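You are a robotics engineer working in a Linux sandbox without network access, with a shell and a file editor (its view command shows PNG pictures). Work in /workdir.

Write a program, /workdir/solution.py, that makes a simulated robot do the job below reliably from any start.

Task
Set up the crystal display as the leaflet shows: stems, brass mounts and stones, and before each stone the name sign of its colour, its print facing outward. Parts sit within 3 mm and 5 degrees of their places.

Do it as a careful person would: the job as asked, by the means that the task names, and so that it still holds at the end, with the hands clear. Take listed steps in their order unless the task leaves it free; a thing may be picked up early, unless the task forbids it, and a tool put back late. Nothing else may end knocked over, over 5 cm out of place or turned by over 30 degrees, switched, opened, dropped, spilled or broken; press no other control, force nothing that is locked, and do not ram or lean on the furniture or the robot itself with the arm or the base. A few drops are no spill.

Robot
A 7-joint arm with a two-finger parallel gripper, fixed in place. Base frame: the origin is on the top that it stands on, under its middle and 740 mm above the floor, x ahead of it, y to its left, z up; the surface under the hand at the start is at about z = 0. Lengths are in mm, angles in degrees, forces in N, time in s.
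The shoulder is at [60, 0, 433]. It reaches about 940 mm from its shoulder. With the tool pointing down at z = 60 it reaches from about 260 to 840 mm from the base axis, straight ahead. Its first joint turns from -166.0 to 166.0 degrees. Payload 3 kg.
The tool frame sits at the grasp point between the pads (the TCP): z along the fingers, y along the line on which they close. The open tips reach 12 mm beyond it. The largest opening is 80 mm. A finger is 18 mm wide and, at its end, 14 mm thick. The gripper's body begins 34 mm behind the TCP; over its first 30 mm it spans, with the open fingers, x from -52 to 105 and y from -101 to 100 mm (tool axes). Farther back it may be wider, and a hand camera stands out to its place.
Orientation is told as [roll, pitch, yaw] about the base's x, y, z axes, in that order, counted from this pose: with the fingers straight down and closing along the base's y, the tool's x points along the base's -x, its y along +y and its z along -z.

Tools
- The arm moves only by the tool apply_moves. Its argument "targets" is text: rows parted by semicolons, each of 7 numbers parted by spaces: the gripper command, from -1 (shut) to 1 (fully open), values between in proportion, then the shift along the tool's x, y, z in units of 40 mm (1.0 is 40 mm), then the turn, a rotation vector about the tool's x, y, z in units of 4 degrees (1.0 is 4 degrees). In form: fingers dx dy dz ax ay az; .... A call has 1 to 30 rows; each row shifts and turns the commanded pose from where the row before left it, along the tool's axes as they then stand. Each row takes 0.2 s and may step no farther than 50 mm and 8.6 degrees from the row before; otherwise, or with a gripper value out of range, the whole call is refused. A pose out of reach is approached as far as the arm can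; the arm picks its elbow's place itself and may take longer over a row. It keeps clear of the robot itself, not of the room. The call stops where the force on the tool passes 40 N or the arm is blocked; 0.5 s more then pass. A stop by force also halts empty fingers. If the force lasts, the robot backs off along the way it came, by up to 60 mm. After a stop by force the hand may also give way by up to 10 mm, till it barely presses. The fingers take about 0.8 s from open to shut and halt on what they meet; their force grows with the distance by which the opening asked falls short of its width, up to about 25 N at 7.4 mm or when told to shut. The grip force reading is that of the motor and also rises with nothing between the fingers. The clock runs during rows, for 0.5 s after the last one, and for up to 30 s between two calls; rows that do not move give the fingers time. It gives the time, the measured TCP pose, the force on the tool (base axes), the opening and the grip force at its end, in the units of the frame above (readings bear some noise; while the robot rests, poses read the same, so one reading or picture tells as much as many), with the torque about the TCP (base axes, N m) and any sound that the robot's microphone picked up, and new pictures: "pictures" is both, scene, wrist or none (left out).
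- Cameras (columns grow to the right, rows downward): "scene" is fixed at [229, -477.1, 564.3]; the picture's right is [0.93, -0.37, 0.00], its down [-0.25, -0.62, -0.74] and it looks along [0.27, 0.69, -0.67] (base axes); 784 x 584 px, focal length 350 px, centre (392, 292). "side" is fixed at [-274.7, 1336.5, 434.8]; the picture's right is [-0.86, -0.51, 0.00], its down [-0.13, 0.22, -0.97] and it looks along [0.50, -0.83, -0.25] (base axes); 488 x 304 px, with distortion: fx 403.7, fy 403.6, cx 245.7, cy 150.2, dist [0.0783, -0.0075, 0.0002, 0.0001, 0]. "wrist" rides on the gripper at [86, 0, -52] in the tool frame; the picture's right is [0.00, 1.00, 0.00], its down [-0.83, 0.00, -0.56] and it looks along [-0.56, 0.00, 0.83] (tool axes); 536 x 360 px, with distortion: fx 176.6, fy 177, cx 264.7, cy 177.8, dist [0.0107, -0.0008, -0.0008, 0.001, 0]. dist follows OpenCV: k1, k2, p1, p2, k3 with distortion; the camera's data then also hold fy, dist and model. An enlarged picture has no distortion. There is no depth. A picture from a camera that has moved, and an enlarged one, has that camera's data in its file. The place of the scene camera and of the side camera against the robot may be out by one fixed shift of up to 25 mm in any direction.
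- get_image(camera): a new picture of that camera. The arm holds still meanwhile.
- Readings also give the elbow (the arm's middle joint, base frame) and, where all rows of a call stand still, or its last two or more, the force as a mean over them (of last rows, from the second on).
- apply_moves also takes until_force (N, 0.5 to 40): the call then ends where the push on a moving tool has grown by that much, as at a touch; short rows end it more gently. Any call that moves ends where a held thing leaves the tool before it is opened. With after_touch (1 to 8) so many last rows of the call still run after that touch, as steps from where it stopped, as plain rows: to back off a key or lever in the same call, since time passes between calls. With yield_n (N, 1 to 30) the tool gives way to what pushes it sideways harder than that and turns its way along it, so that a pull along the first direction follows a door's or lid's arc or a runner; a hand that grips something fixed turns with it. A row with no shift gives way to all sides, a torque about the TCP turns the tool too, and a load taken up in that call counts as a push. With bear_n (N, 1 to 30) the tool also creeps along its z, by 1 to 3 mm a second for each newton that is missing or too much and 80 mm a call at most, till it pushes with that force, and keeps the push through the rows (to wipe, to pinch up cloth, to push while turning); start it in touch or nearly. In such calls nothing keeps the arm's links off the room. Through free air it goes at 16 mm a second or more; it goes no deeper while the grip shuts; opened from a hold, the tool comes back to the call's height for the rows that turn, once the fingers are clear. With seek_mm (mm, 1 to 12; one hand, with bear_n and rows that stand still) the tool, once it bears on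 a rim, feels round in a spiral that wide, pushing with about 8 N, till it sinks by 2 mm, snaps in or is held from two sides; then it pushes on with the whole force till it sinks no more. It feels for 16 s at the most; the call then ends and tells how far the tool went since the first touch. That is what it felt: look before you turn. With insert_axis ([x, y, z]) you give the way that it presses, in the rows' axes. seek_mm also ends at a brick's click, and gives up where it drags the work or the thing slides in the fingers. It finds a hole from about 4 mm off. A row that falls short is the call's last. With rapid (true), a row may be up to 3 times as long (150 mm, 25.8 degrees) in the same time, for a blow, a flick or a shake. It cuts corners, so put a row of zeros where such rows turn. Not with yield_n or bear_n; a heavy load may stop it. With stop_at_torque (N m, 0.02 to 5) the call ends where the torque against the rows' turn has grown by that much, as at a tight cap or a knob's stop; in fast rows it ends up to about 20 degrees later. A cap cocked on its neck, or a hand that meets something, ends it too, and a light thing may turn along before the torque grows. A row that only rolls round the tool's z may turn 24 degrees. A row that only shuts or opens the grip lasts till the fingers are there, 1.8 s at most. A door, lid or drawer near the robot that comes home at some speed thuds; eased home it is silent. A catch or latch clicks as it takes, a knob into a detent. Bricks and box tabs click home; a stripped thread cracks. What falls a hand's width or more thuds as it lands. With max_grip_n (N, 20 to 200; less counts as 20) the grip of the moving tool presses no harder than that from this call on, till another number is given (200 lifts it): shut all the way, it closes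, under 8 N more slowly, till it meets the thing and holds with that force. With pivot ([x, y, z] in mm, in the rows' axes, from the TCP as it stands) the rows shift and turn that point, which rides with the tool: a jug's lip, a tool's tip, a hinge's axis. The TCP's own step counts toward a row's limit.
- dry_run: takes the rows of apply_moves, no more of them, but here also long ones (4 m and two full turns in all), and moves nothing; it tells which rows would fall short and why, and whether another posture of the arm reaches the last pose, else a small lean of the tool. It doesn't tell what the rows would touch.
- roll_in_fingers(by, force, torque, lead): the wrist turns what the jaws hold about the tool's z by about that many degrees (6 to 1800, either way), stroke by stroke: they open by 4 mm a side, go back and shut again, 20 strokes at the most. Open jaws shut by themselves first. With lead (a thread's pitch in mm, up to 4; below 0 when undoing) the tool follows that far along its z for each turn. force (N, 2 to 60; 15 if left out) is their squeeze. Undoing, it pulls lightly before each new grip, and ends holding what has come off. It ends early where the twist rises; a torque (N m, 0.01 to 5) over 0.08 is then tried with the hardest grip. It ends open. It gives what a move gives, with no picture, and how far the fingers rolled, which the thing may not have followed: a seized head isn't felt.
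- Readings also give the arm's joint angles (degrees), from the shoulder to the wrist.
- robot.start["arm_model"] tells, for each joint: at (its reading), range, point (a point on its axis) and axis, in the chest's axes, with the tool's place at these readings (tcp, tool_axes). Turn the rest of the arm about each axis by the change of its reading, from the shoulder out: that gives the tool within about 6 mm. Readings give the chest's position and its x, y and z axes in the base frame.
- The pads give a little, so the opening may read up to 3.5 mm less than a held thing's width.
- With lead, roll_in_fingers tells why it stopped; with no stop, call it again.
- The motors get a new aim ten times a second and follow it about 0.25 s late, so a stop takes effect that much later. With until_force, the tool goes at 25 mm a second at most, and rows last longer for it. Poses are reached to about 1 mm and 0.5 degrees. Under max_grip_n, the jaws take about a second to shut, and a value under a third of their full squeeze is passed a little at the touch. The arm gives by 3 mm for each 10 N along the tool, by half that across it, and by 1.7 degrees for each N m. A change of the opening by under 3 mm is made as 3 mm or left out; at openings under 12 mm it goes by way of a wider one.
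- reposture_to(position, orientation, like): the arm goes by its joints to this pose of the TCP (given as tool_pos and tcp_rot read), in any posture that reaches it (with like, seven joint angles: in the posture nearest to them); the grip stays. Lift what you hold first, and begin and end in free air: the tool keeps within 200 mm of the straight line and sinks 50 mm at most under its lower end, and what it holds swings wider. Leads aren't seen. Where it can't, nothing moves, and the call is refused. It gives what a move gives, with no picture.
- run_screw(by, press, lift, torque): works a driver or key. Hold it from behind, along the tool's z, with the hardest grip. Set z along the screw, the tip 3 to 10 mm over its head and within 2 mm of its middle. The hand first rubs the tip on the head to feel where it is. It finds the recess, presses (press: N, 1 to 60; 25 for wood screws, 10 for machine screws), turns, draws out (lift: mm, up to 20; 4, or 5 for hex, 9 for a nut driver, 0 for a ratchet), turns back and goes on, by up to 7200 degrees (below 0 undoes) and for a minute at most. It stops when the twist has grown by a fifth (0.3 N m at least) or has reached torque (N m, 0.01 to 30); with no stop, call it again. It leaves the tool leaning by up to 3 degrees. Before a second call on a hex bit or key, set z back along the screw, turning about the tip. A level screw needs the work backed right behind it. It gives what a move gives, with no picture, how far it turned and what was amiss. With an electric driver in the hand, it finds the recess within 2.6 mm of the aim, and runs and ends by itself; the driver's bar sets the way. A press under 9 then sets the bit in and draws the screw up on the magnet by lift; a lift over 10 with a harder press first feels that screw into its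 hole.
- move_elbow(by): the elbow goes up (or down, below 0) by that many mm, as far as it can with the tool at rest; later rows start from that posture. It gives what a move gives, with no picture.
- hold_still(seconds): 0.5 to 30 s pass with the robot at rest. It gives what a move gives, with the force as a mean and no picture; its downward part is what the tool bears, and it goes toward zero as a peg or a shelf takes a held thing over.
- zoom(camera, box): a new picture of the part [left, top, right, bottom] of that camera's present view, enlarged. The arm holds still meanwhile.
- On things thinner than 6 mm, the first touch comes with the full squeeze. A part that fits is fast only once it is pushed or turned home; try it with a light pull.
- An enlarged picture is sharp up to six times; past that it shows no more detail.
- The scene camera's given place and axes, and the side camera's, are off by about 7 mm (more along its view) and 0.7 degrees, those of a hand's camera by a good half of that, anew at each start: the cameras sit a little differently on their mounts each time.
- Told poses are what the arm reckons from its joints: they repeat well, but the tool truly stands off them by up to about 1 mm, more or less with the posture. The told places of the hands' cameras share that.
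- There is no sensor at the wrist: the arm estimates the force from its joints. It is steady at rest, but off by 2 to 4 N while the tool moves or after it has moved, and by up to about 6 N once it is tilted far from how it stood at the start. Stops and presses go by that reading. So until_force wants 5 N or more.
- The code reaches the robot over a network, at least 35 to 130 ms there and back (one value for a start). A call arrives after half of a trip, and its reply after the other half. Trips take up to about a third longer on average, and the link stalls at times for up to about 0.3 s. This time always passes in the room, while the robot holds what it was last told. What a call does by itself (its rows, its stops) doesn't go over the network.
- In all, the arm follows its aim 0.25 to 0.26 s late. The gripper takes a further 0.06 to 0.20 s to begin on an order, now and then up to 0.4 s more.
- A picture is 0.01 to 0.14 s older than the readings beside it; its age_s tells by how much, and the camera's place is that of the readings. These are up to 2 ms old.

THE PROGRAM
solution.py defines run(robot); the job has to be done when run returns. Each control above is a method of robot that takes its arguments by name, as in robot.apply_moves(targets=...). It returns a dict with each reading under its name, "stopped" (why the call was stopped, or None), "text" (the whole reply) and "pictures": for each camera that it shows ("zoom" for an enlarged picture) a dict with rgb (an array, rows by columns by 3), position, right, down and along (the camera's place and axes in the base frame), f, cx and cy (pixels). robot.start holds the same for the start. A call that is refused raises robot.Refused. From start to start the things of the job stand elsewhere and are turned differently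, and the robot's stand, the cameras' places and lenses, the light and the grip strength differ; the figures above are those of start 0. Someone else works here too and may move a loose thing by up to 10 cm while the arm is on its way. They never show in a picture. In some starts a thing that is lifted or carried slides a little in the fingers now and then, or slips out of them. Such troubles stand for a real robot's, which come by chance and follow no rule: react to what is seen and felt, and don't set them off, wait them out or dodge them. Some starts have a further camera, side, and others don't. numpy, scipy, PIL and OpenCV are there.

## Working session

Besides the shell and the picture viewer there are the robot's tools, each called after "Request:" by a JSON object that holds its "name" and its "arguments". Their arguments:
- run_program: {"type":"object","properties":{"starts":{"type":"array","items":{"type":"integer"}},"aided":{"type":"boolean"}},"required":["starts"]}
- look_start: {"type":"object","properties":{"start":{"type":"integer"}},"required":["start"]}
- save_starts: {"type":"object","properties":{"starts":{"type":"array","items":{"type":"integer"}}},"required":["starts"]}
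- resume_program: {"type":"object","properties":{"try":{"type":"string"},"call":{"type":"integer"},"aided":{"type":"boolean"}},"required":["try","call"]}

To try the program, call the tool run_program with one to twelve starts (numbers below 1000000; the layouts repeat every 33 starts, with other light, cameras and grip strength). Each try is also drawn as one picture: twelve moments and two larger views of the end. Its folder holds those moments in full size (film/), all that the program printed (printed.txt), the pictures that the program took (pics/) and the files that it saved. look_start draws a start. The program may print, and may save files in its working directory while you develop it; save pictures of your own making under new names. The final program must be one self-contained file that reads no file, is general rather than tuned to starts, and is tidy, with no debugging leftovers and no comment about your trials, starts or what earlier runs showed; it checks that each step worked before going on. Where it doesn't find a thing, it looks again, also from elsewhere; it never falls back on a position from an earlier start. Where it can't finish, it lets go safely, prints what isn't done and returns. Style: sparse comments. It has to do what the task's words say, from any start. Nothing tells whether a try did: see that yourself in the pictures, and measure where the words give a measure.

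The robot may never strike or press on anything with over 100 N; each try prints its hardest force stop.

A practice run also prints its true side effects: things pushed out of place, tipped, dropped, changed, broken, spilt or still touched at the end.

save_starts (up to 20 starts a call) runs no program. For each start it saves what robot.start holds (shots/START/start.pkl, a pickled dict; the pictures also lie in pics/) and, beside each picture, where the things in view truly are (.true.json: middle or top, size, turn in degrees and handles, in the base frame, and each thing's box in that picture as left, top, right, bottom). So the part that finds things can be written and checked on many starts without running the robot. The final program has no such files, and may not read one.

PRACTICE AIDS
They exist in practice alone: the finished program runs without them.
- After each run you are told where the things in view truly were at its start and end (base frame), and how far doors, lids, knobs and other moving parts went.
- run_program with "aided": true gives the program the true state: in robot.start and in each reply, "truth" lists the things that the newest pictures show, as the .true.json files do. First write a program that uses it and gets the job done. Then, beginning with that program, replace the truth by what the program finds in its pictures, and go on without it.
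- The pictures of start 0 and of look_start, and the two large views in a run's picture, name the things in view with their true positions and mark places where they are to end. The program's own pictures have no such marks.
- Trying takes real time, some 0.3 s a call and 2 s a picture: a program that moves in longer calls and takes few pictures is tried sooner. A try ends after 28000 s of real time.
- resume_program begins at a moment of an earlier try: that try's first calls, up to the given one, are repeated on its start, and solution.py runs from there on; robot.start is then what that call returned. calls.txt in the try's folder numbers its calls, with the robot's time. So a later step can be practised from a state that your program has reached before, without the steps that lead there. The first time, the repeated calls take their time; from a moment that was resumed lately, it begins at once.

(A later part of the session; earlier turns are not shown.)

```bash
cd /workdir && cat src/50_plan.py src/55_grasp.py src/60_arm.py
```

```text
# ---------------------------------------------------------------- keeping clear

# Balls (x, y, z, radius) that cover the arm, by link, and the hand, in the tool's frame.
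ARM_BALLS = {
    2: [(0, 0, -200, 62), (0, 0, -130, 60), (0, 0, -70, 60)],
    3: [(0, 0, -55, 60), (0, 0, 55, 60), (-50, 50, 0, 60)],
    4: [(0, 0, -280, 60), (0, 10, -220, 60), (0, 55, -165, 45), (0, 78, -115, 38), (0, 82, -65, 40),
        (0, 60, 0, 60), (0, 90, 0, 46)],
    5: [(0, 0, 8, 52), (44, 0, 5, 50), (88, 40, 0, 48), (88, -10, 0, 47)],
}
HAND_BALLS = np.array(
    [(x, y, -45, 11) for x in (-9, 0, 9) for y in np.linspace(-91, 91, 15)]
    + [(0, y, z, 21) for y in np.linspace(-83, 83, 9) for z in (-62, -82)]
    + [(-41, y, z, 13.5) for y in (-7, 7) for z in (-52, -68)]
    + [(88, -6, -61, 19), (88, 6, -61, 19), (58, 0, -77, 11), (40, 0, -84, 11), (0, 0, -96, 32), (0, 0, -125, 46),
       (0, 0, -155, 45), (0, -66, -122, 25), (0, 60, -118, 16), (0, 90, -105, 14)], float)
FINGER_BALLS = np.array([(x, y, z, 5) for x in (-4.5, 4.5) for y in (5, 9.5) for z in (7.5, -2)]
                        + [(0, 11, -12, 9.5), (0, 15, -24, 11.5)], float)
ARM_LINK = np.concatenate([[k] * len(b) for k, b in ARM_BALLS.items()])
ARM_SPOT = np.concatenate([np.array(b, float) for b in ARM_BALLS.values()])
FAR = 60.0


def finger_balls(opening):
    one = FINGER_BALLS + [0, opening / 2, 0, 0]
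    return np.r_[one, one * [1, -1, 1, 1]]


def hand_balls(opening):
    return np.r_[HAND_BALLS, finger_balls(opening)]


def balls_of(shape, T):
    """Balls that fill a shape."""
    balls = []
    for block in shape.blocks:
        r = min(block.half.min(), 7.0)
        steps = [np.linspace(r - h, h - r, int(np.ceil((h - r) / 4)) + 1) for h in block.half]
        pts = np.stack(np.meshgrid(*steps), -1).reshape(-1, 3)
        if block.round:
            pts = np.concatenate([ring(block.half[0] - r, z, 12 if block.half[0] > r else 1) for z in steps[2]])
        balls.append(np.c_[apply(T @ block.T, pts), np.full(len(pts), r)])
    return np.concatenate(balls)


def gaps(pts, radii, blocks):
    """Least distance of each set of balls (n, balls, 3) from the blocks, up to FAR."""
    least = np.full(len(pts), FAR)
    middle = pts.mean(1)
    size = (np.linalg.norm(pts - middle[:, None], axis=-1) + radii).max(1)
    for block in blocks:
        near = block.distance(middle) - size < least
        if near.any():
            least[near] = np.minimum(least[near], (block.distance(pts[near]) - radii).min(1))
    return least


def carried(balls, origins, axes):
    return balls[:, :3] @ axes.transpose(0, 2, 1) + origins[:, None]


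def hand_gaps(poses, balls, blocks):
    poses = np.reshape(poses, (-1, 4, 4))
    return gaps(carried(balls, poses[:, :3, 3], poses[:, :3, :3]), balls[:, 3], blocks)


def segment_gaps(pts, radii, a, b, radius):
    run = (b - a)[:, None]
    part = np.clip(((pts - a[:, None]) * run).sum(-1) / (run ** 2).sum(-1), 0, 1)
    return (np.linalg.norm(pts - a[:, None] - part[..., None] * run, axis=-1) - radii).min(1) - radius


def arm_gaps(q, blocks):
    """Clearance of the arm's links from the blocks, and of wrist and hand from the arm."""
    p, R = link_frames(q)
    pts = p[:, ARM_LINK] + np.einsum('nbij,bj->nbi', R[:, ARM_LINK], ARM_SPOT[:, :3])
    least = gaps(pts, ARM_SPOT[:, 3], blocks)
    big = HAND_BALLS[HAND_BALLS[:, 3] > 13]
    hand = carried(big, p[:, 6], R[:, 6])
    ends = np.concatenate([pts[:, -7:], hand], 1)
    radii = np.r_[ARM_SPOT[-7:, 3], big[:, 3]]
    across = 65 * R[:, 1, :, 2]
    for a, b in ((p[:, 0] - 200 * Z, p[:, 0]), (p[:, 0] - across, p[:, 0] + across), (p[:, 0], p[:, 2])):
        least = np.minimum(least, segment_gaps(ends, radii, a, b, 58) + 6)
    return np.minimum(least, segment_gaps(hand, big[:, 3], p[:, 4] - 120 * R[:, 4, :, 2], p[:, 3], 55) + 6)


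def posture_costs(q):
    room = joint_room(q)
    return ((np.maximum(0, 1 - room / [25, 25, 25, 12, 25, 25, 25]) ** 2).sum(1) * 3
            + (q[:, 2] / 110) ** 2 + (q[:, 4] / 110) ** 2 + (np.maximum(0, abs(q[:, 0]) - 100) / 50) ** 2)


def best_postures(poses, blocks, start=None, count=1):
    """Postures for the last of a row of nearby tool poses from which the others can be tracked.

    Each comes as (cost, joints at every pose)."""
    q = postures(poses[0])
    q = q[joint_room(q).min(1) > 2.5]
    if not len(q):
        return []
    q = q[np.argsort(posture_costs(q))[:70]]
    cost, trail = np.zeros(len(q)), np.zeros((len(q), 0, 7))
    for k, T in enumerate(poses):
        miss = 0
        if k:
            q, miss = track(q, T)
        gap = arm_gaps(q, blocks)
        keep = (miss < 0.5) & (joint_room(q).min(1) > 2.5) & (gap > 8)
        if not keep.any():
            return []
        cost = np.maximum(cost, posture_costs(q) + 2 * np.maximum(0, 1 - gap / 40) ** 2)[keep]
        q, trail = q[keep], np.concatenate([trail, q[:, None]], 1)[keep]
    cost = cost + (abs(trail[:, -1] - trail[:, 0]).max(1) / 50) ** 2
    if start is not None:
        cost = cost + abs(q - start) @ [1, 1, 1, 1, 1, 1, 0.5] / 400
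    picks = []
    for i in np.argsort(cost):
        if len(picks) < count and all(abs(q[i] - t[-1]).max() > 30 for _, t in picks):
            picks.append((cost[i], trail[i]))
    return picks


class Router:
    """Finds ways through joint space that keep arm, hand and load off the blocks."""

    def __init__(self, balls, blocks, below):
        self.balls, self.blocks = balls, blocks + below
        self.rng = np.random.default_rng(1)

    def gaps(self, q):
        p, R = link_frames(q)
        hand = gaps(carried(self.balls, p[:, 6], R[:, 6]), self.balls[:, 3], self.blocks)
        lean = R[:, 6, 2, 2]
        return np.where(lean > 0.3, -1, np.minimum(hand, arm_gaps(q, self.blocks)))

    def clear(self, a, b):
        q = np.linspace(a, b, int(abs(b - a) @ [0.9, 0.9, 0.7, 0.7, 0.3, 0.3, 0.15]) + 3)
        need = np.full(len(q), self.margin)
        for end, gap in self.ends:
            need = np.minimum(need, gap - 1.5 + 0.6 * abs(q - end).max(1))
        return all((self.gaps(q[k::4]) >= need[k::4]).all() for k in (2, 0, 1, 3) if k < len(q))

    def lifted(self, q, height):
        T = tool_pose(q)
        for z in np.arange(T[2, 3] + 40, height + 39, 40):
            T[2, 3] = z
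            inward = T[:3, 3] - SHOULDER
            T[:2, 3] += unit(inward[:2]) * np.clip(400 - np.hypot(*inward[:2]), -1, 1) * 12
            higher, miss = track(q, T)
            if miss[0] < 30:
                q = np.clip(higher[0], JOINT_MIN + 3, JOINT_MAX - 3)
        return q

    def route(self, start, goal):
        self.ends = [(q, self.gaps(q)[0]) for q in (start, goal)]
        for self.margin in (22.0, 12.0):
            for height in (0, 130, 190, 250, 320, 400):
                way = [start, self.lifted(start, height), self.lifted(goal, height), goal]
                if all(self.clear(a, b) for a, b in zip(way, way[1:])):
                    return self.shortened(way)
            way = self.explore(start, goal)
            if way:
                return self.shortened(way)
        return None

    def explore(self, start, goal):
        trees = [[(start, None)], [(goal, None)]]
        for k in range(260):
            mix = self.rng.uniform()
            aim = mix * start + (1 - mix) * goal + self.rng.normal(0, 1, 7) * [25, 25, 25, 25, 30, 30, 20]
            aim = np.clip(aim, JOINT_MIN + 5, JOINT_MAX - 5)
            tips = []
            for tree in trees[::1 if k % 2 else -1]:
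                node = min(tree, key=lambda n: abs(n[0] - aim).sum())
                reach = min(1, (400 if tips else 30) / max(abs(aim - node[0]).max(), 1e-6))
                aim = node[0] + reach * (aim - node[0])
                if not self.clear(node[0], aim):
                    break
                tree.append((aim, node))
                tips.append(tree[-1])
            if len(tips) == 2:
                halves = [[], []]
                for half, node in zip(halves, tips[::1 if k % 2 else -1]):
                    while node:
                        half.append(node[0])
                        node = node[1]
                return halves[0][::-1] + halves[1][1:]
        return None

    def shortened(self, way):
        short, i = [way[0]], 0
        while i < len(way) - 1:
            i = next(j for j in range(len(way) - 1, i, -1) if j == i + 1 or self.clear(way[i], way[j]))
            if abs(way[i] - short[-1]).max() > 1e-6:
                short.append(way[i])
        return short


# ---------------------------------------------------------------- choosing grasps

OVERHEAD = box((-3000, -3000, -100), (3000, 3000, 66))
TILTS = (0, 10, -10, 20, -20, 30, -30, 40, -40, 50, -50, 60, -60)
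HOVER = 22.0


def for_hand(blocks):
    """The robot holds its hand a little off its own stand."""
    return [b.grown(8) if b is PLATE else b for b in blocks]


def shortfall(gap, enough):
    return np.maximum(0, 1 - gap / enough) ** 2


def within_reach(poses):
    wrist = poses[:, :3, 3] - 207 * poses[:, :3, 2]
    return np.linalg.norm(wrist - SHOULDER, axis=1) < 810


class Visit(NamedTuple):
    """How the tool takes or sets down a part; both ways lead from that spot out into free air."""
    cost: float
    turn: float
    at: np.ndarray
    empty: list
    loaded: list
    q_empty: np.ndarray
    q_loaded: np.ndarray


class Site:
    """A pose at which a part is taken or set down, among the things around it."""

    def __init__(self, scene, part, T, rise, margin, seat=None):
        self.kind, self.T, self.rise, self.margin, self.seat = part.kind, T, rise, margin, seat
        self.solid = scene.blocks(part) + scene.room
        self.blocks = for_hand(self.solid)
        self.own = [b.moved(T) for b in part.shape.blocks]

    def leg(self, start, way, balls, load, blocks):
        """The end of a straight way out into free air, its least clearance and its length."""
        steps = np.arange(0, 230, 10.0)
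        poses = np.array([shifted(start, way * s) for s in steps])
        gap, free = hand_gaps(poses, balls, blocks), hand_gaps(poses, balls, [OVERHEAD])
        if load is not None:
            gap = np.minimum(gap, hand_gaps(poses, load, self.solid))
            free = np.minimum(free, hand_gaps(poses, load, [OVERHEAD]))
        k = np.argmax(np.minimum(np.minimum(gap, free), 22) * (steps > 10) - 0.03 * steps)
        return poses[k], gap[:k + 1].min(), steps[k] / 300 + 2 * shortfall(min(gap[k], free[k]), 20)

    def hidden(self, tool, held):
        """How much of the seat the camera can't see from a tool pose."""
        pts = self.seat + ring(12, 0, 8)
        eye = (tool @ CAMERA)[:3, 3]
        blocks = [b.moved(tool @ held) for b in self.kind.shape.blocks] + [b.grown(-1) for b in self.solid]
        return np.any([b.hides(eye, pts) for b in blocks], 0).mean()

    def ways(self, at, held, width):
        spread = hand_balls(width + 2 * self.margin)
        depth = -apply(held, self.kind.shape.points)[:, 2].min()
        back, risen = shifted(at, -(depth + 20) * at[:3, 2]), shifted(at, self.rise * Z)
        shut, load = hand_balls(width), balls_of(self.kind.shape, held)
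        gap = min(hand_gaps(np.linspace(at, back, 6), spread, self.blocks).min(),
                  hand_gaps(np.linspace(at, risen, 6), shut, self.blocks).min())
        if gap < 1:
            return None
        cost, paths = 0.0, []
        for start, balls, carry, blocks in ((back, spread, None, self.blocks + self.own),
                                            (risen, shut, load, self.blocks)):
            options = []
            for way in (Z, -at[:3, 2])[:1 + (at[2, 2] > -0.995)]:
                end, least, price = self.leg(start, way, balls, carry, blocks)
                if carry is not None and self.seat is not None:
                    price += 3 * min(self.hidden(T, held) for T in (start, end)) ** 2
                if least > 1:
                    options.append((price + 2 * shortfall(least, 6), [start, end]))
            if not options:
                return None
            price, path = min(options, key=lambda o: o[0])
            cost, paths = cost + price, paths + [path]
        return cost, paths

    def visit(self, held, width, start=None, avoid=(), limit=np.inf):
        """The best way to hold the part here, with the part at the pose held in the tool."""
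        poses = np.array([self.T @ upright(0, 0, 0, t) @ inv(held) for t in self.kind.turns])
        body = hand_gaps(poses, HAND_BALLS, self.blocks)
        fingers = hand_gaps(poses, finger_balls(width + 2 * self.margin), self.blocks)
        costs = 3 * shortfall(body, 10) + shortfall(body, 30) + 2 * shortfall(fingers, 5)
        fine = (body > 2.5) & (fingers > 1) & within_reach(poses) & (hand_gaps(poses, HAND_BALLS, self.own) > 1.5)
        ranked = []
        for i in np.nonzero(fine & (costs < limit))[0]:
            if not any(np.allclose(poses[i, :3, :3], R, atol=0.1) for R in avoid):
                found = best_postures([poses[i]], self.solid, start)
                if found:
                    ranked.append((costs[i] + found[0][0], i))
        best, tried = None, 0
        for floor, i in sorted(ranked):
            if floor > (best.cost if best else limit) or tried == 4:
                break
            ways = self.ways(poses[i], held, width)
            if not ways:
                continue
            price, (empty, loaded) = ways
            chain = [poses[i]] + empty + empty[:1] + [poses[i]] + loaded
            for effort, trail in best_postures(chain, self.solid, start):
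                tried += 1
                if not best or costs[i] + price + effort < best.cost:
                    best = Visit(costs[i] + price + effort, self.kind.turns[i], poses[i], empty, loaded,
                                 trail[2], trail[-1])
        return best


class Transfer(NamedTuple):
    cost: float
    grip: Grip
    held: np.ndarray
    take: Visit
    leave: Visit


def plan_transfer(source, target, start=None, avoid=()):
    """The best grasp that serves at both sites."""
    options = [(grip.cost + (tilt / 30) ** 2, grip, tilt) for grip in source.kind.grips for tilt in TILTS]
    best = None
    for price, grip, tilt in sorted(options, key=lambda o: o[0]):
        limit = best.cost - price - 0.7 if best else np.inf
        if limit < 0.7:
            break
        held = inv(pose(grip.height * Z, turn(Z, grip.yaw) @ turn(Y, tilt) @ DOWN))
        take = source.visit(held, grip.width, start, avoid, limit)
        leave = take and target.visit(held, grip.width, take.q_loaded, avoid, limit - take.cost + 0.7)
        if leave and (not best or price + take.cost + leave.cost < best.cost):
            best = Transfer(price + take.cost + leave.cost, grip, held, take, leave)
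    return best


def plan_view(scene, pts, distance, start, balls, wish):
    """A posture from which the camera sees some points from about that far; wish prices the line of sight."""
    middle, blocks = pts.mean(0), scene.blocks() + scene.room
    options = []
    for yaw, tilt, scale in itertools.product(every(30), (-30, -10, 10, 30), (1, 1.35, 1.8)):
        R = turn(Z, yaw) @ turn(Y, tilt) @ DOWN
        for slant in (38, 20):
            sight = R @ turn(Y, -slant) @ Z
            T = pose(middle - sight * distance * scale - R @ CAMERA[:3, 3], R)
            options.append((wish(sight) + 3 * (scale - 1) + 0.4 * (slant < 30), T))
    poses = np.array([T for _, T in options])
    fine = within_reach(poses) & (hand_gaps(poses, balls, for_hand(blocks) + [OVERHEAD]) > 22)
    best = np.inf, None
    for cost, T in sorted((o for o, ok in zip(options, fine) if ok), key=lambda o: o[0]):
        if cost > best[0] - 0.3:
            break
        eye = (T @ CAMERA)[:3, 3]
        cost += 8 * np.any([b.grown(-1).hides(eye, pts) for b in blocks], 0).mean()
        if cost < best[0] - 0.3:
            for effort, trail in best_postures([T], blocks, start):
                best = min(best, (cost + effort, trail[0]), key=lambda b: b[0])
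    return best[1]


def along(way, within=15):
    return lambda sight: (angle(sight, way) / within) ** 2


def facing(normal):
    return lambda sight: 25 * shortfall(-sight @ normal, 0.6) + (angle(sight, -Z) / 90) ** 2


# ---------------------------------------------------------------- driving the arm

class Arm:
    """The robot's controls in terms of poses, with its latest readings."""

    def __init__(self, robot):
        self.robot = robot
        self.grip = 1.0
        self.error = np.eye(4)
        self.read(robot.start)

    def read(self, reply):
        self.reply = reply
        R = Rotation.from_euler('xyz', reply['tcp_rot'], degrees=True).as_matrix() @ DOWN
        self.T = pose(reply['tool_pos'], R)
        self.q = np.array(reply['joint angles'], float)
        self.opening = float(reply['gripper_width'])
        self.force = np.array(reply['ft_force'], float)
        self.stopped = reply['stopped']

    def rows(self, start, goal, step, rest=0):
        shift, spin = goal[:3, 3] - start[:3, 3], rotvec(start[:3, :3].T @ goal[:3, :3])
        count = int(np.clip(np.ceil(max(np.linalg.norm(shift) / step, np.linalg.norm(spin) / 6)), 1, 30 - rest))
        rows = [np.r_[self.grip, (start[:3, :3] @ turn(spin, k / count)).T @ shift / count / 40, spin / count / 4]
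                for k in range(count)]
        rows += [np.r_[self.grip, np.zeros(6)]] * rest
        return ';'.join(' '.join('%.5f' % v for v in row) for row in rows)

    def miss(self, goal):
        return np.linalg.norm(goal[:3, 3] - self.T[:3, 3])

    def slide(self, goal, step=20.0, rest=0, **options):
        """Moves the tool in a straight line; tells whether it went unhindered."""
        self.read(self.robot.apply_moves(targets=self.rows(self.T, goal, step, rest), **options))
        return not self.stopped and self.miss(goal) < 3

    def can_slide(self, goal):
        return 'fall short:' not in self.robot.dry_run(targets=self.rows(self.T, goal, 20.0))['text']

    def open_to(self, width):
        self.grip = float(np.clip(width / 40 - 1, -1, 1))
        self.slide(self.T, rest=2)

    def hop(self, q):
        T = tool_pose(q)
        angles = Rotation.from_matrix(T[:3, :3] @ DOWN.T).as_euler('xyz', degrees=True)
        try:
            self.read(self.robot.reposture_to(position=T[:3, 3].tolist(), orientation=angles.tolist(),
                                              like=q.tolist()))
        except self.robot.Refused:
            return False
        return not self.stopped and self.miss(T) < 6

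    def follow(self, way):
        for a, b in zip(way, way[1:]):
            for q in np.linspace(a, b, int(np.ceil((abs(b - a) / [45, 35, 45, 35, 50, 50, 120]).max())) + 1)[1:]:
                if not self.hop(q):
                    return False
        return True

    def look(self, around=None, border=1.15):
        """A wrist picture, enlarged to the given points if there are any."""
        if around is None:
            picture = self.robot.get_image(camera='wrist')['pictures']['wrist']
        else:
            lens = self.robot.start['pictures']['wrist']
            size = np.array(lens['rgb'].shape[1::-1], float)
            c = apply(inv(self.T @ CAMERA @ self.error), around)
            uv = np.clip(c[:, :2] / np.maximum(c[:, 2:], 1) * lens['f'] + [lens['cx'], lens['cy']], 0, size)
            half = size / 2 * np.clip((np.ptp(uv, axis=0) * border / size).max(), 1 / 6, 0.99)
            middle = np.clip((uv.min(0) + uv.max(0)) / 2, half, size - half)
            frame_box = np.r_[middle - half, middle + half].round(1).tolist()
            picture = self.robot.zoom(camera='wrist', box=frame_box)['pictures']['zoom']
        return View(picture, self.T, self.opening).mount(self.error)
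```

```bash
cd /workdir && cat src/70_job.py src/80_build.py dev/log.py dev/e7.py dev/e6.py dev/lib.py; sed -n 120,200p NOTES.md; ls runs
```

```text
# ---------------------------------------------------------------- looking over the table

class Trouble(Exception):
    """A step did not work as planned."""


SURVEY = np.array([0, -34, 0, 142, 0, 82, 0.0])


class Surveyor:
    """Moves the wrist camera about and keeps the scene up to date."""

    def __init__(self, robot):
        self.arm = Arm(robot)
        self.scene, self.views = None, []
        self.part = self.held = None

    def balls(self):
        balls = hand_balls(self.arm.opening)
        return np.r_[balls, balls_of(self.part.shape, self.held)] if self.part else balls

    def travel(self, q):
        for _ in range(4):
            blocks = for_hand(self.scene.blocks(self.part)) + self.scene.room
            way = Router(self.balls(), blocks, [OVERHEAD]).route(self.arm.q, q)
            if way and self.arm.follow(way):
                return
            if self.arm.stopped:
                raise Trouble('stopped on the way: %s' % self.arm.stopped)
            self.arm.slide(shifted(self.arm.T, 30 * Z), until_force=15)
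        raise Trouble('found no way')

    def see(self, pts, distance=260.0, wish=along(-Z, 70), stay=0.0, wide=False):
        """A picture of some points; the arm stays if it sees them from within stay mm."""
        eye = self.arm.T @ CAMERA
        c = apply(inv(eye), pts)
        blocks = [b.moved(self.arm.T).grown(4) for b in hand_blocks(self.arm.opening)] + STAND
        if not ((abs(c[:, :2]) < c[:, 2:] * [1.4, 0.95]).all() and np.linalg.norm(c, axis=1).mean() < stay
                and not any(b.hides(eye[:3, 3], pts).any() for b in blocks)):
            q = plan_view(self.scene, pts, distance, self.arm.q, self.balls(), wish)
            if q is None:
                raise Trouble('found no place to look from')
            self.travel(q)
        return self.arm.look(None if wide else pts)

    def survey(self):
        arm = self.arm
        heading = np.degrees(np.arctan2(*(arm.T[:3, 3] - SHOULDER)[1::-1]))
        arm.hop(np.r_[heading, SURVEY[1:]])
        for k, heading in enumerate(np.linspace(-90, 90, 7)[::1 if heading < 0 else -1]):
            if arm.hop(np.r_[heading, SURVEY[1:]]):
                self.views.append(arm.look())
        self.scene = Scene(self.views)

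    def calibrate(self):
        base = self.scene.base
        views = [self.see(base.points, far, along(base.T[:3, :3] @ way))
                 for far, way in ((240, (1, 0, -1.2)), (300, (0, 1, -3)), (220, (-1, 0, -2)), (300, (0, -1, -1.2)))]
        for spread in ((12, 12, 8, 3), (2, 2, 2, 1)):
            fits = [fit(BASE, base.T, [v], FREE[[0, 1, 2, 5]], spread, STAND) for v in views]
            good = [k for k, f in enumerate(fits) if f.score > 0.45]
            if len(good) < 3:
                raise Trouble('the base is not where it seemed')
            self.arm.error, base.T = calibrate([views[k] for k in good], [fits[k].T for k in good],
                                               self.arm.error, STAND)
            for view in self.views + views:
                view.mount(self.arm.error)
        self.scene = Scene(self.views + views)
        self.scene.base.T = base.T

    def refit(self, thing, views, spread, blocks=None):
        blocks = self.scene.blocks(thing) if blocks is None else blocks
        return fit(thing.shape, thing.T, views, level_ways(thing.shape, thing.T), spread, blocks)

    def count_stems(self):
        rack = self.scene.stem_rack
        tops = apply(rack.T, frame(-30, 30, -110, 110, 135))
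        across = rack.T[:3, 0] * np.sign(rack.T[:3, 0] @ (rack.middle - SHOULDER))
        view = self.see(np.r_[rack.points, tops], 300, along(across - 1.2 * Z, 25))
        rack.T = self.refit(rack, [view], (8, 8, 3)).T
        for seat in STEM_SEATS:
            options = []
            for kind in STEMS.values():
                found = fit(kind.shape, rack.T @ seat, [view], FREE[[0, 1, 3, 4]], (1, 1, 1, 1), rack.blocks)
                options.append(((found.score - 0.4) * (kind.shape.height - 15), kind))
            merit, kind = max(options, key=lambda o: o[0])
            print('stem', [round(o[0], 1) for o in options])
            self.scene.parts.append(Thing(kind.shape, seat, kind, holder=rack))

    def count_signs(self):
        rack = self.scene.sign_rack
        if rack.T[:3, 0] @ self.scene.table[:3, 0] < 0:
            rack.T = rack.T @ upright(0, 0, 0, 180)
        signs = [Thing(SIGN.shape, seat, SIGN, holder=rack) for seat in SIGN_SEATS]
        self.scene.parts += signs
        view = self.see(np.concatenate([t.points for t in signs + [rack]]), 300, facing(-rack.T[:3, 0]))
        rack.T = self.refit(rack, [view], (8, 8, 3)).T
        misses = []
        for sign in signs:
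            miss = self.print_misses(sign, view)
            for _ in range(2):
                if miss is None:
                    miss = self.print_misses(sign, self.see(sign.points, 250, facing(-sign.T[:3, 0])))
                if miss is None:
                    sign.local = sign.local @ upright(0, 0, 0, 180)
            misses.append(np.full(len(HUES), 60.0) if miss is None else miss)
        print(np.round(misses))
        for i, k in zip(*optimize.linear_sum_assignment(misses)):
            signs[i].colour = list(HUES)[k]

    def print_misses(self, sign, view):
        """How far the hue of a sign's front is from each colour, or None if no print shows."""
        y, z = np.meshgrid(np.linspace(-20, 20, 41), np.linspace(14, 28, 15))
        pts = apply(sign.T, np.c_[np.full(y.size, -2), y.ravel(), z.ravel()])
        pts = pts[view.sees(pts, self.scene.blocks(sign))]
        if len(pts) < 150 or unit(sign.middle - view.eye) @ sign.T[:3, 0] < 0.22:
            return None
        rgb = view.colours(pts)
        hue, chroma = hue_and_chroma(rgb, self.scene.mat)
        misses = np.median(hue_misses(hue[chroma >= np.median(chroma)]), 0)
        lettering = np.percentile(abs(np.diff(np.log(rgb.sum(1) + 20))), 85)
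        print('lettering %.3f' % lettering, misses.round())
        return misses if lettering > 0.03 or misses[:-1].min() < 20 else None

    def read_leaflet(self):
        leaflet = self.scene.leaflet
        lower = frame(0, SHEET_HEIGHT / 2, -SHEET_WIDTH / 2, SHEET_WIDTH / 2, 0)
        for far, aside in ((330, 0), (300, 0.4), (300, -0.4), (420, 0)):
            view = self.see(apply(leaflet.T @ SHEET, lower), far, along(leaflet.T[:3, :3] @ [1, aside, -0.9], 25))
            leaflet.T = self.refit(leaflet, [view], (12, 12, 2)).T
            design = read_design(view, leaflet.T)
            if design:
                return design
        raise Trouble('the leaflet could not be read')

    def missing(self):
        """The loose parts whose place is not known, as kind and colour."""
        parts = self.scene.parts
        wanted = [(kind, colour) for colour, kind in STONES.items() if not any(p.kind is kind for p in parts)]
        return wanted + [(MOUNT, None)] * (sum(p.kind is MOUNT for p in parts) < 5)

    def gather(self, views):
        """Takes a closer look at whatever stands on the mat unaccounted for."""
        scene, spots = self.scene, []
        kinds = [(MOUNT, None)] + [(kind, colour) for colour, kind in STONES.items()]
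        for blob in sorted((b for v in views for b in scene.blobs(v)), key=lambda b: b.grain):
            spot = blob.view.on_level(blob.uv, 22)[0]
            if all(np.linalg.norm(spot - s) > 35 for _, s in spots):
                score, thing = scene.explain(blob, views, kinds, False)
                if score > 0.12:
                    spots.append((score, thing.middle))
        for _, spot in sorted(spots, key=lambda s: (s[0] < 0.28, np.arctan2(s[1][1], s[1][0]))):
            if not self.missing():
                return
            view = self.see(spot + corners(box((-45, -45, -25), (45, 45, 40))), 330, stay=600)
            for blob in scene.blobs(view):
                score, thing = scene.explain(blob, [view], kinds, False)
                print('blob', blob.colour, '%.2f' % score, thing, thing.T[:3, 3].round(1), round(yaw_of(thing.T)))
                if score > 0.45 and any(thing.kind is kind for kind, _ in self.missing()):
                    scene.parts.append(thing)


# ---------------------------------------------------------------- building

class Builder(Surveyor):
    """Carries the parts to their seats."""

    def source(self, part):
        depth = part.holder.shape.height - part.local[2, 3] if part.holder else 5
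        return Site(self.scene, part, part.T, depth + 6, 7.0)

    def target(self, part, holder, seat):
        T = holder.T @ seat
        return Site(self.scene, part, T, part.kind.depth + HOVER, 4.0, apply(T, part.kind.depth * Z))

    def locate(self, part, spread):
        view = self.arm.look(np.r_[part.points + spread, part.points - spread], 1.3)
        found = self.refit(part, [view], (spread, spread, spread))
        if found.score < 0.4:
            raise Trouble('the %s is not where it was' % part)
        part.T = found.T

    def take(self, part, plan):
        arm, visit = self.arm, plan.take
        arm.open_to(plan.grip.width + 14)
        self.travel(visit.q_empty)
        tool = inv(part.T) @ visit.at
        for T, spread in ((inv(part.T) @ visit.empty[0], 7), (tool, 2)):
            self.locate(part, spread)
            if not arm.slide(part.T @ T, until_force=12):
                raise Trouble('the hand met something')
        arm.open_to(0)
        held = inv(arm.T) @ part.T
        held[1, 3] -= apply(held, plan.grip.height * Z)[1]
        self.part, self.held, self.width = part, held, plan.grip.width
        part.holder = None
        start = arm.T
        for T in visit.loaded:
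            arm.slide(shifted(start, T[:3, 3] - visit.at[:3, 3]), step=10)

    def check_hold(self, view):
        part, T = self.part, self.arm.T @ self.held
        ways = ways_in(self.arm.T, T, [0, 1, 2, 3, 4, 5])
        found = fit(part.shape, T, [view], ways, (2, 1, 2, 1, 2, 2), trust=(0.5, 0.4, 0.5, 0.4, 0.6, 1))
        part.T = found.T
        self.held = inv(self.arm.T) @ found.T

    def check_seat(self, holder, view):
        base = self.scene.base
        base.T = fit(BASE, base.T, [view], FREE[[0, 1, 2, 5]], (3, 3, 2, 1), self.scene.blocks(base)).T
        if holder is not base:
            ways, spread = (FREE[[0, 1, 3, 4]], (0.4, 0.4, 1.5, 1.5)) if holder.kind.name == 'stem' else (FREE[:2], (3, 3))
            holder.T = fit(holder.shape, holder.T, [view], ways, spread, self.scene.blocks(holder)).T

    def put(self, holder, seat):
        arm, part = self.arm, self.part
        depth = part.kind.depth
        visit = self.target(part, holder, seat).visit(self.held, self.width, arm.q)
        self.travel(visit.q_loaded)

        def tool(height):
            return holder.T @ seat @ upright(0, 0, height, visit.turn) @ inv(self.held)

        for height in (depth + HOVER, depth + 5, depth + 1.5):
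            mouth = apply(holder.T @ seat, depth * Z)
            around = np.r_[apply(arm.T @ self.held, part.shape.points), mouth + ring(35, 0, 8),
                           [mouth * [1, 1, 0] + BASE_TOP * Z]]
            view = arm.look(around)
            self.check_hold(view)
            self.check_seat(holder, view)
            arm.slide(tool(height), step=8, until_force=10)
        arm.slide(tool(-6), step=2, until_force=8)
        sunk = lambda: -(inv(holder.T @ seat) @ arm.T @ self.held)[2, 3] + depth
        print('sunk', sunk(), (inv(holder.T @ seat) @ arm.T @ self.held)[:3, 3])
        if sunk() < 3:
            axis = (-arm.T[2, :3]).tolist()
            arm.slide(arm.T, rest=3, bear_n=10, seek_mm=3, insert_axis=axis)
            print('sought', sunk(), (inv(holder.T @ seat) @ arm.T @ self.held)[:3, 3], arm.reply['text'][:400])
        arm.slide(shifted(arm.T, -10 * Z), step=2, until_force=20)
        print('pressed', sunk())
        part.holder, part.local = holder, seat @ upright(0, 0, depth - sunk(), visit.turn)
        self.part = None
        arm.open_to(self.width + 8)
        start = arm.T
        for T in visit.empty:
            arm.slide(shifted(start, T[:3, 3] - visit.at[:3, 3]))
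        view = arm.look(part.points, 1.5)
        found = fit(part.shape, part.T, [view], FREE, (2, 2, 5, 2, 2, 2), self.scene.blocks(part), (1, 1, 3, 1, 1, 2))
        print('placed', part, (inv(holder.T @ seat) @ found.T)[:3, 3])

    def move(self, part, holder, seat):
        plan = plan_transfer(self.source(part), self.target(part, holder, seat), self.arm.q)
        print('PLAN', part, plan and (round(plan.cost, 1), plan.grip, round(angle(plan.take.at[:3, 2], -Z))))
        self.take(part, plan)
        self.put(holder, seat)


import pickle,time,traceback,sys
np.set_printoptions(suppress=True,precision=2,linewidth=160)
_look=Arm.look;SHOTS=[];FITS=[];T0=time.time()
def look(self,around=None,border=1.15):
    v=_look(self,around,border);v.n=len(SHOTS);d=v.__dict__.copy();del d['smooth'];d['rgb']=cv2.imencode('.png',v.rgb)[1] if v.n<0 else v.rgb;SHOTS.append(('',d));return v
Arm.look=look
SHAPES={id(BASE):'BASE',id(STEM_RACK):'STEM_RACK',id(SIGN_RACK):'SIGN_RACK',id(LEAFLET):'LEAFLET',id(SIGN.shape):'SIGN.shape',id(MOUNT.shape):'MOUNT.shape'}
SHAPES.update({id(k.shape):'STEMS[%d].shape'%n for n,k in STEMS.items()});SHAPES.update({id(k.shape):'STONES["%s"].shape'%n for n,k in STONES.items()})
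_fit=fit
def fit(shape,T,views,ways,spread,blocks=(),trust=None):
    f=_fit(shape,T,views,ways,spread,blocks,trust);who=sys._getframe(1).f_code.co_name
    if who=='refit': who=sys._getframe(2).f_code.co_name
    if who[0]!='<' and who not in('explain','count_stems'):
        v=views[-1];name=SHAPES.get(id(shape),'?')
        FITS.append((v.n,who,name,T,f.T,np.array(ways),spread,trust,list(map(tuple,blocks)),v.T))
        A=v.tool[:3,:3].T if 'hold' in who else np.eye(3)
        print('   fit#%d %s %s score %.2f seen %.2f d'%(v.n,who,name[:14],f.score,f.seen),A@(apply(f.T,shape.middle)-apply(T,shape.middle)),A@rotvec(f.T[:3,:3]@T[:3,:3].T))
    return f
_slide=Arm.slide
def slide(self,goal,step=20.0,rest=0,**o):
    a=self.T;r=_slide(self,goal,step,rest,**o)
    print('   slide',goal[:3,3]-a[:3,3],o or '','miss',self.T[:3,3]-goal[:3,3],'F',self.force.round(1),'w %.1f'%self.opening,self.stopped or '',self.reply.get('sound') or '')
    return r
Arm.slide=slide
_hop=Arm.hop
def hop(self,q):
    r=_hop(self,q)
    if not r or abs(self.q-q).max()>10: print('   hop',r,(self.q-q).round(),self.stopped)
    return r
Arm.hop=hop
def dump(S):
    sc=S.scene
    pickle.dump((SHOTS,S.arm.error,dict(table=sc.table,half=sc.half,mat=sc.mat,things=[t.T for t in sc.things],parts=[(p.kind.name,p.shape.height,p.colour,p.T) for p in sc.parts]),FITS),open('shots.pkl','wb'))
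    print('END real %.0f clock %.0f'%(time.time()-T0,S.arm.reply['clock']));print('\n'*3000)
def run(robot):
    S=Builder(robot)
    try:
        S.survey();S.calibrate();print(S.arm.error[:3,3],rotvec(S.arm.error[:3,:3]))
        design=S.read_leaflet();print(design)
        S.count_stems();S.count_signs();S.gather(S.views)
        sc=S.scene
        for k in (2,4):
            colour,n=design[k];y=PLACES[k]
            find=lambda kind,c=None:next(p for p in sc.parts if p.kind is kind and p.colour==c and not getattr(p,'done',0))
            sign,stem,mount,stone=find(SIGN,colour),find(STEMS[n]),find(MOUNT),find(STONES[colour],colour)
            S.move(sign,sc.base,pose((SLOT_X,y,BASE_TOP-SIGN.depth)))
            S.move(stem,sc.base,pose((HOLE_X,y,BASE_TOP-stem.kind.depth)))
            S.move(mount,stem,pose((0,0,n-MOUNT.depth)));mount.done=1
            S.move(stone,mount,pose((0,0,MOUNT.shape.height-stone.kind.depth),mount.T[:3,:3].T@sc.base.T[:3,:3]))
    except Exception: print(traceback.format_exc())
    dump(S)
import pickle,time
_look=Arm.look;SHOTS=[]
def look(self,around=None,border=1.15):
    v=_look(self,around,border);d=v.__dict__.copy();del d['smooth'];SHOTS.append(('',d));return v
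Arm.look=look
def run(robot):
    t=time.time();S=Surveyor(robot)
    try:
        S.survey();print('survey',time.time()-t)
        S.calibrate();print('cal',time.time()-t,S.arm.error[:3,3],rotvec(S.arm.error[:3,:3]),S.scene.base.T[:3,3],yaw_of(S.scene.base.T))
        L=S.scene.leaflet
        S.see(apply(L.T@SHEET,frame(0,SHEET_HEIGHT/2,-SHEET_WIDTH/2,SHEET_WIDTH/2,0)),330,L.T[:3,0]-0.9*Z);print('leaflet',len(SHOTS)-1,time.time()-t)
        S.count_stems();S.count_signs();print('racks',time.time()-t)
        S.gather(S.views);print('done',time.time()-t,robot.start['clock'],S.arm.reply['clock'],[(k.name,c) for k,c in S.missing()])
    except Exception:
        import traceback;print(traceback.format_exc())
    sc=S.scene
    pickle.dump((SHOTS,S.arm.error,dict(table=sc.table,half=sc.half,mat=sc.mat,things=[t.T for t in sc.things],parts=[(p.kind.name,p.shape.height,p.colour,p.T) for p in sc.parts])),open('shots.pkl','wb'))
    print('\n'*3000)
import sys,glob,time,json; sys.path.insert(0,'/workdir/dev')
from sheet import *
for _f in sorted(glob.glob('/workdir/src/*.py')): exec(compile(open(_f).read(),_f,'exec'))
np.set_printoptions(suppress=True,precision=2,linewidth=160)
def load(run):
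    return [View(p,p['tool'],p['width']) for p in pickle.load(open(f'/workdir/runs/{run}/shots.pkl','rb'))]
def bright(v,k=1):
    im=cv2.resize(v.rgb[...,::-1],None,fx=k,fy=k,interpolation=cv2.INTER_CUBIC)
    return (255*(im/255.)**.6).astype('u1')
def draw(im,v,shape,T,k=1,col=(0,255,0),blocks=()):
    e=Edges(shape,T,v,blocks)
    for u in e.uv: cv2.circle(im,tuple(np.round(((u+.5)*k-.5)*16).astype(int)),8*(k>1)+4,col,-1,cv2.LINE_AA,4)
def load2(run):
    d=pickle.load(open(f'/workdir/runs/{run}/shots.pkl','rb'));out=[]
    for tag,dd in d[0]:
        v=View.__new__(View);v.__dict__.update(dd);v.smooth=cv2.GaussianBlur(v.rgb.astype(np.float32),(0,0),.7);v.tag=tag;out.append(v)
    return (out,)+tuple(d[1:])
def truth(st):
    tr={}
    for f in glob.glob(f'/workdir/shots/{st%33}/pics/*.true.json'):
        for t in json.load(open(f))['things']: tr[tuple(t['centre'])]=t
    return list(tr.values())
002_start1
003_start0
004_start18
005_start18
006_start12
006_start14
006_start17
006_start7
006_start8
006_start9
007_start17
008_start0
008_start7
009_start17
```

```bash
cd /workdir && ls runs/009_start17 runs/009_start17/film; ls shots shots/0 shots/0/pics; cat shots/0/pics/*scene*.true.json | head -c 3000
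```

```text
runs/009_start17:
calls.txt
film
film.png
pics
printed.txt
shots.pkl
solution.py

runs/009_start17/film:
00_0s.png
01_23s.png
02_51s.png
03_71s.png
04_88s.png
05_112s.png
06_135s.png
07_168s.png
08_198s.png
09_232s.png
10_291s.png
11_336s.png
shots:
0
1
10
11
12
13
14
15
16
17
18
19
2
3
4
5
6
7
8
9

shots/0:
pics
start.pkl

shots/0/pics:
000_scene.json
000_scene.png
000_scene.true.json
000_side.json
000_side.png
000_side.true.json
000_wrist.json
000_wrist.png
000_wrist.true.json
{"time_s": 0.0, "things": [{"name": "short brass stem", "centre": [435.0, 438.0, 42.0], "size": [10.0, 10.0, 60.0], "yaw": -89.0, "tilt": 0, "foot_top_z": [12.0, 72.0], "box": [342, 201, 347, 214]}, {"name": "brass mount", "centre": [207.0, 419.0, 13.0], "size": [39.0, 39.0, 26.0], "yaw": -126.0, "tilt": 0, "foot_top_z": [0.0, 26.0], "box": [259, 230, 274, 244]}, {"name": "purple amethyst stone", "centre": [151.0, -256.0, 33.0], "size": [26.0, 31.0, 66.0], "yaw": -136.0, "tilt": 0, "foot_top_z": [0.0, 66.0], "box": [262, 475, 291, 511]}, {"name": "purple name sign", "centre": [317.0, -65.0, 28.0], "size": [50.0, 4.0, 34.0], "yaw": -95.0, "tilt": 0, "foot_top_z": [11.0, 45.0], "box": [350, 337, 358, 367]}, {"name": "medium brass stem", "centre": [434.0, 538.0, 57.0], "size": [10.0, 10.0, 90.0], "yaw": -89.0, "tilt": 0, "foot_top_z": [12.0, 102.0], "box": [332, 177, 338, 199]}, {"name": "brass mount", "centre": [310.0, 667.0, 13.0], "size": [39.0, 39.0, 26.0], "yaw": -10.0, "tilt": 0, "foot_top_z": [0.0, 26.0], "box": [285, 188, 297, 199]}, {"name": "pink rose quartz stone", "centre": [445.0, -210.0, 22.0], "size": [43.0, 43.0, 44.0], "yaw": -93.0, "tilt": 0, "foot_top_z": [0.0, 44.0], "box": [439, 384, 465, 412]}, {"name": "pink name sign", "centre": [396.0, -73.0, 28.0], "size": [50.0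, 4.0, 34.0], "yaw": -95.0, "tilt": 0, "foot_top_z": [11.0, 45.0], "box": [391, 329, 400, 358]}, {"name": "long brass stem", "centre": [434.0, 588.0, 72.0], "size": [10.0, 10.0, 120.0], "yaw": -89.0, "tilt": 0, "foot_top_z": [12.0, 132.0], "box": [327, 162, 334, 192]}, {"name": "brass mount", "centre": [164.0, 537.0, 13.0], "size": [39.0, 39.0, 26.0], "yaw": -126.0, "tilt": 0, "foot_top_z": [0.0, 26.0], "box": [240, 213, 255, 226]}, {"name": "green malachite stone", "centre": [405.0, -331.0, 29.0], "size": [40.0, 40.0, 58.0], "yaw": 68.0, "tilt": 0, "foot_top_z": [0.0, 58.0], "box": [453, 459, 483, 495]}, {"name": "green name sign", "centre": [237.0, -58.0, 28.0], "size": [50.0, 4.0, 34.0], "yaw": -95.0, "tilt": 0, "foot_top_z": [11.0, 45.0], "box": [307, 346, 314, 377]}, {"name": "medium brass stem", "centre": [436.0, 388.0, 57.0], "size": [10.0, 10.0, 90.0], "yaw": -89.0, "tilt": 0, "foot_top_z": [12.0, 102.0], "box": [346, 199, 351, 222]}, {"name": "brass mount", "centre": [531.0, 617.0, 13.0], "size": [39.0, 39.0, 26.0], "yaw": -121.0, "tilt": 0, "foot_top_z": [0.0, 26.0], "box": [353, 183, 365, 195]}, {"name": "blue lapis stone", "centre": [244.0, -230.0, 35.0], "size": [31.0, 31.0, 70.0], "yaw": 173.0, "tilt": 0, "foot_top_z": [0.0, 70.0], "box": [326, 431, 350, 467]}, {"name": "blue name sign", "centre": [357.0, -69.0, 28.0], "size": [50.0, 4.0, 34.0], "yaw": -95.0, "tilt": 0, "foot_top_z": [11.0, 45.0], "box": [371, 333, 379, 362]}]}
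```

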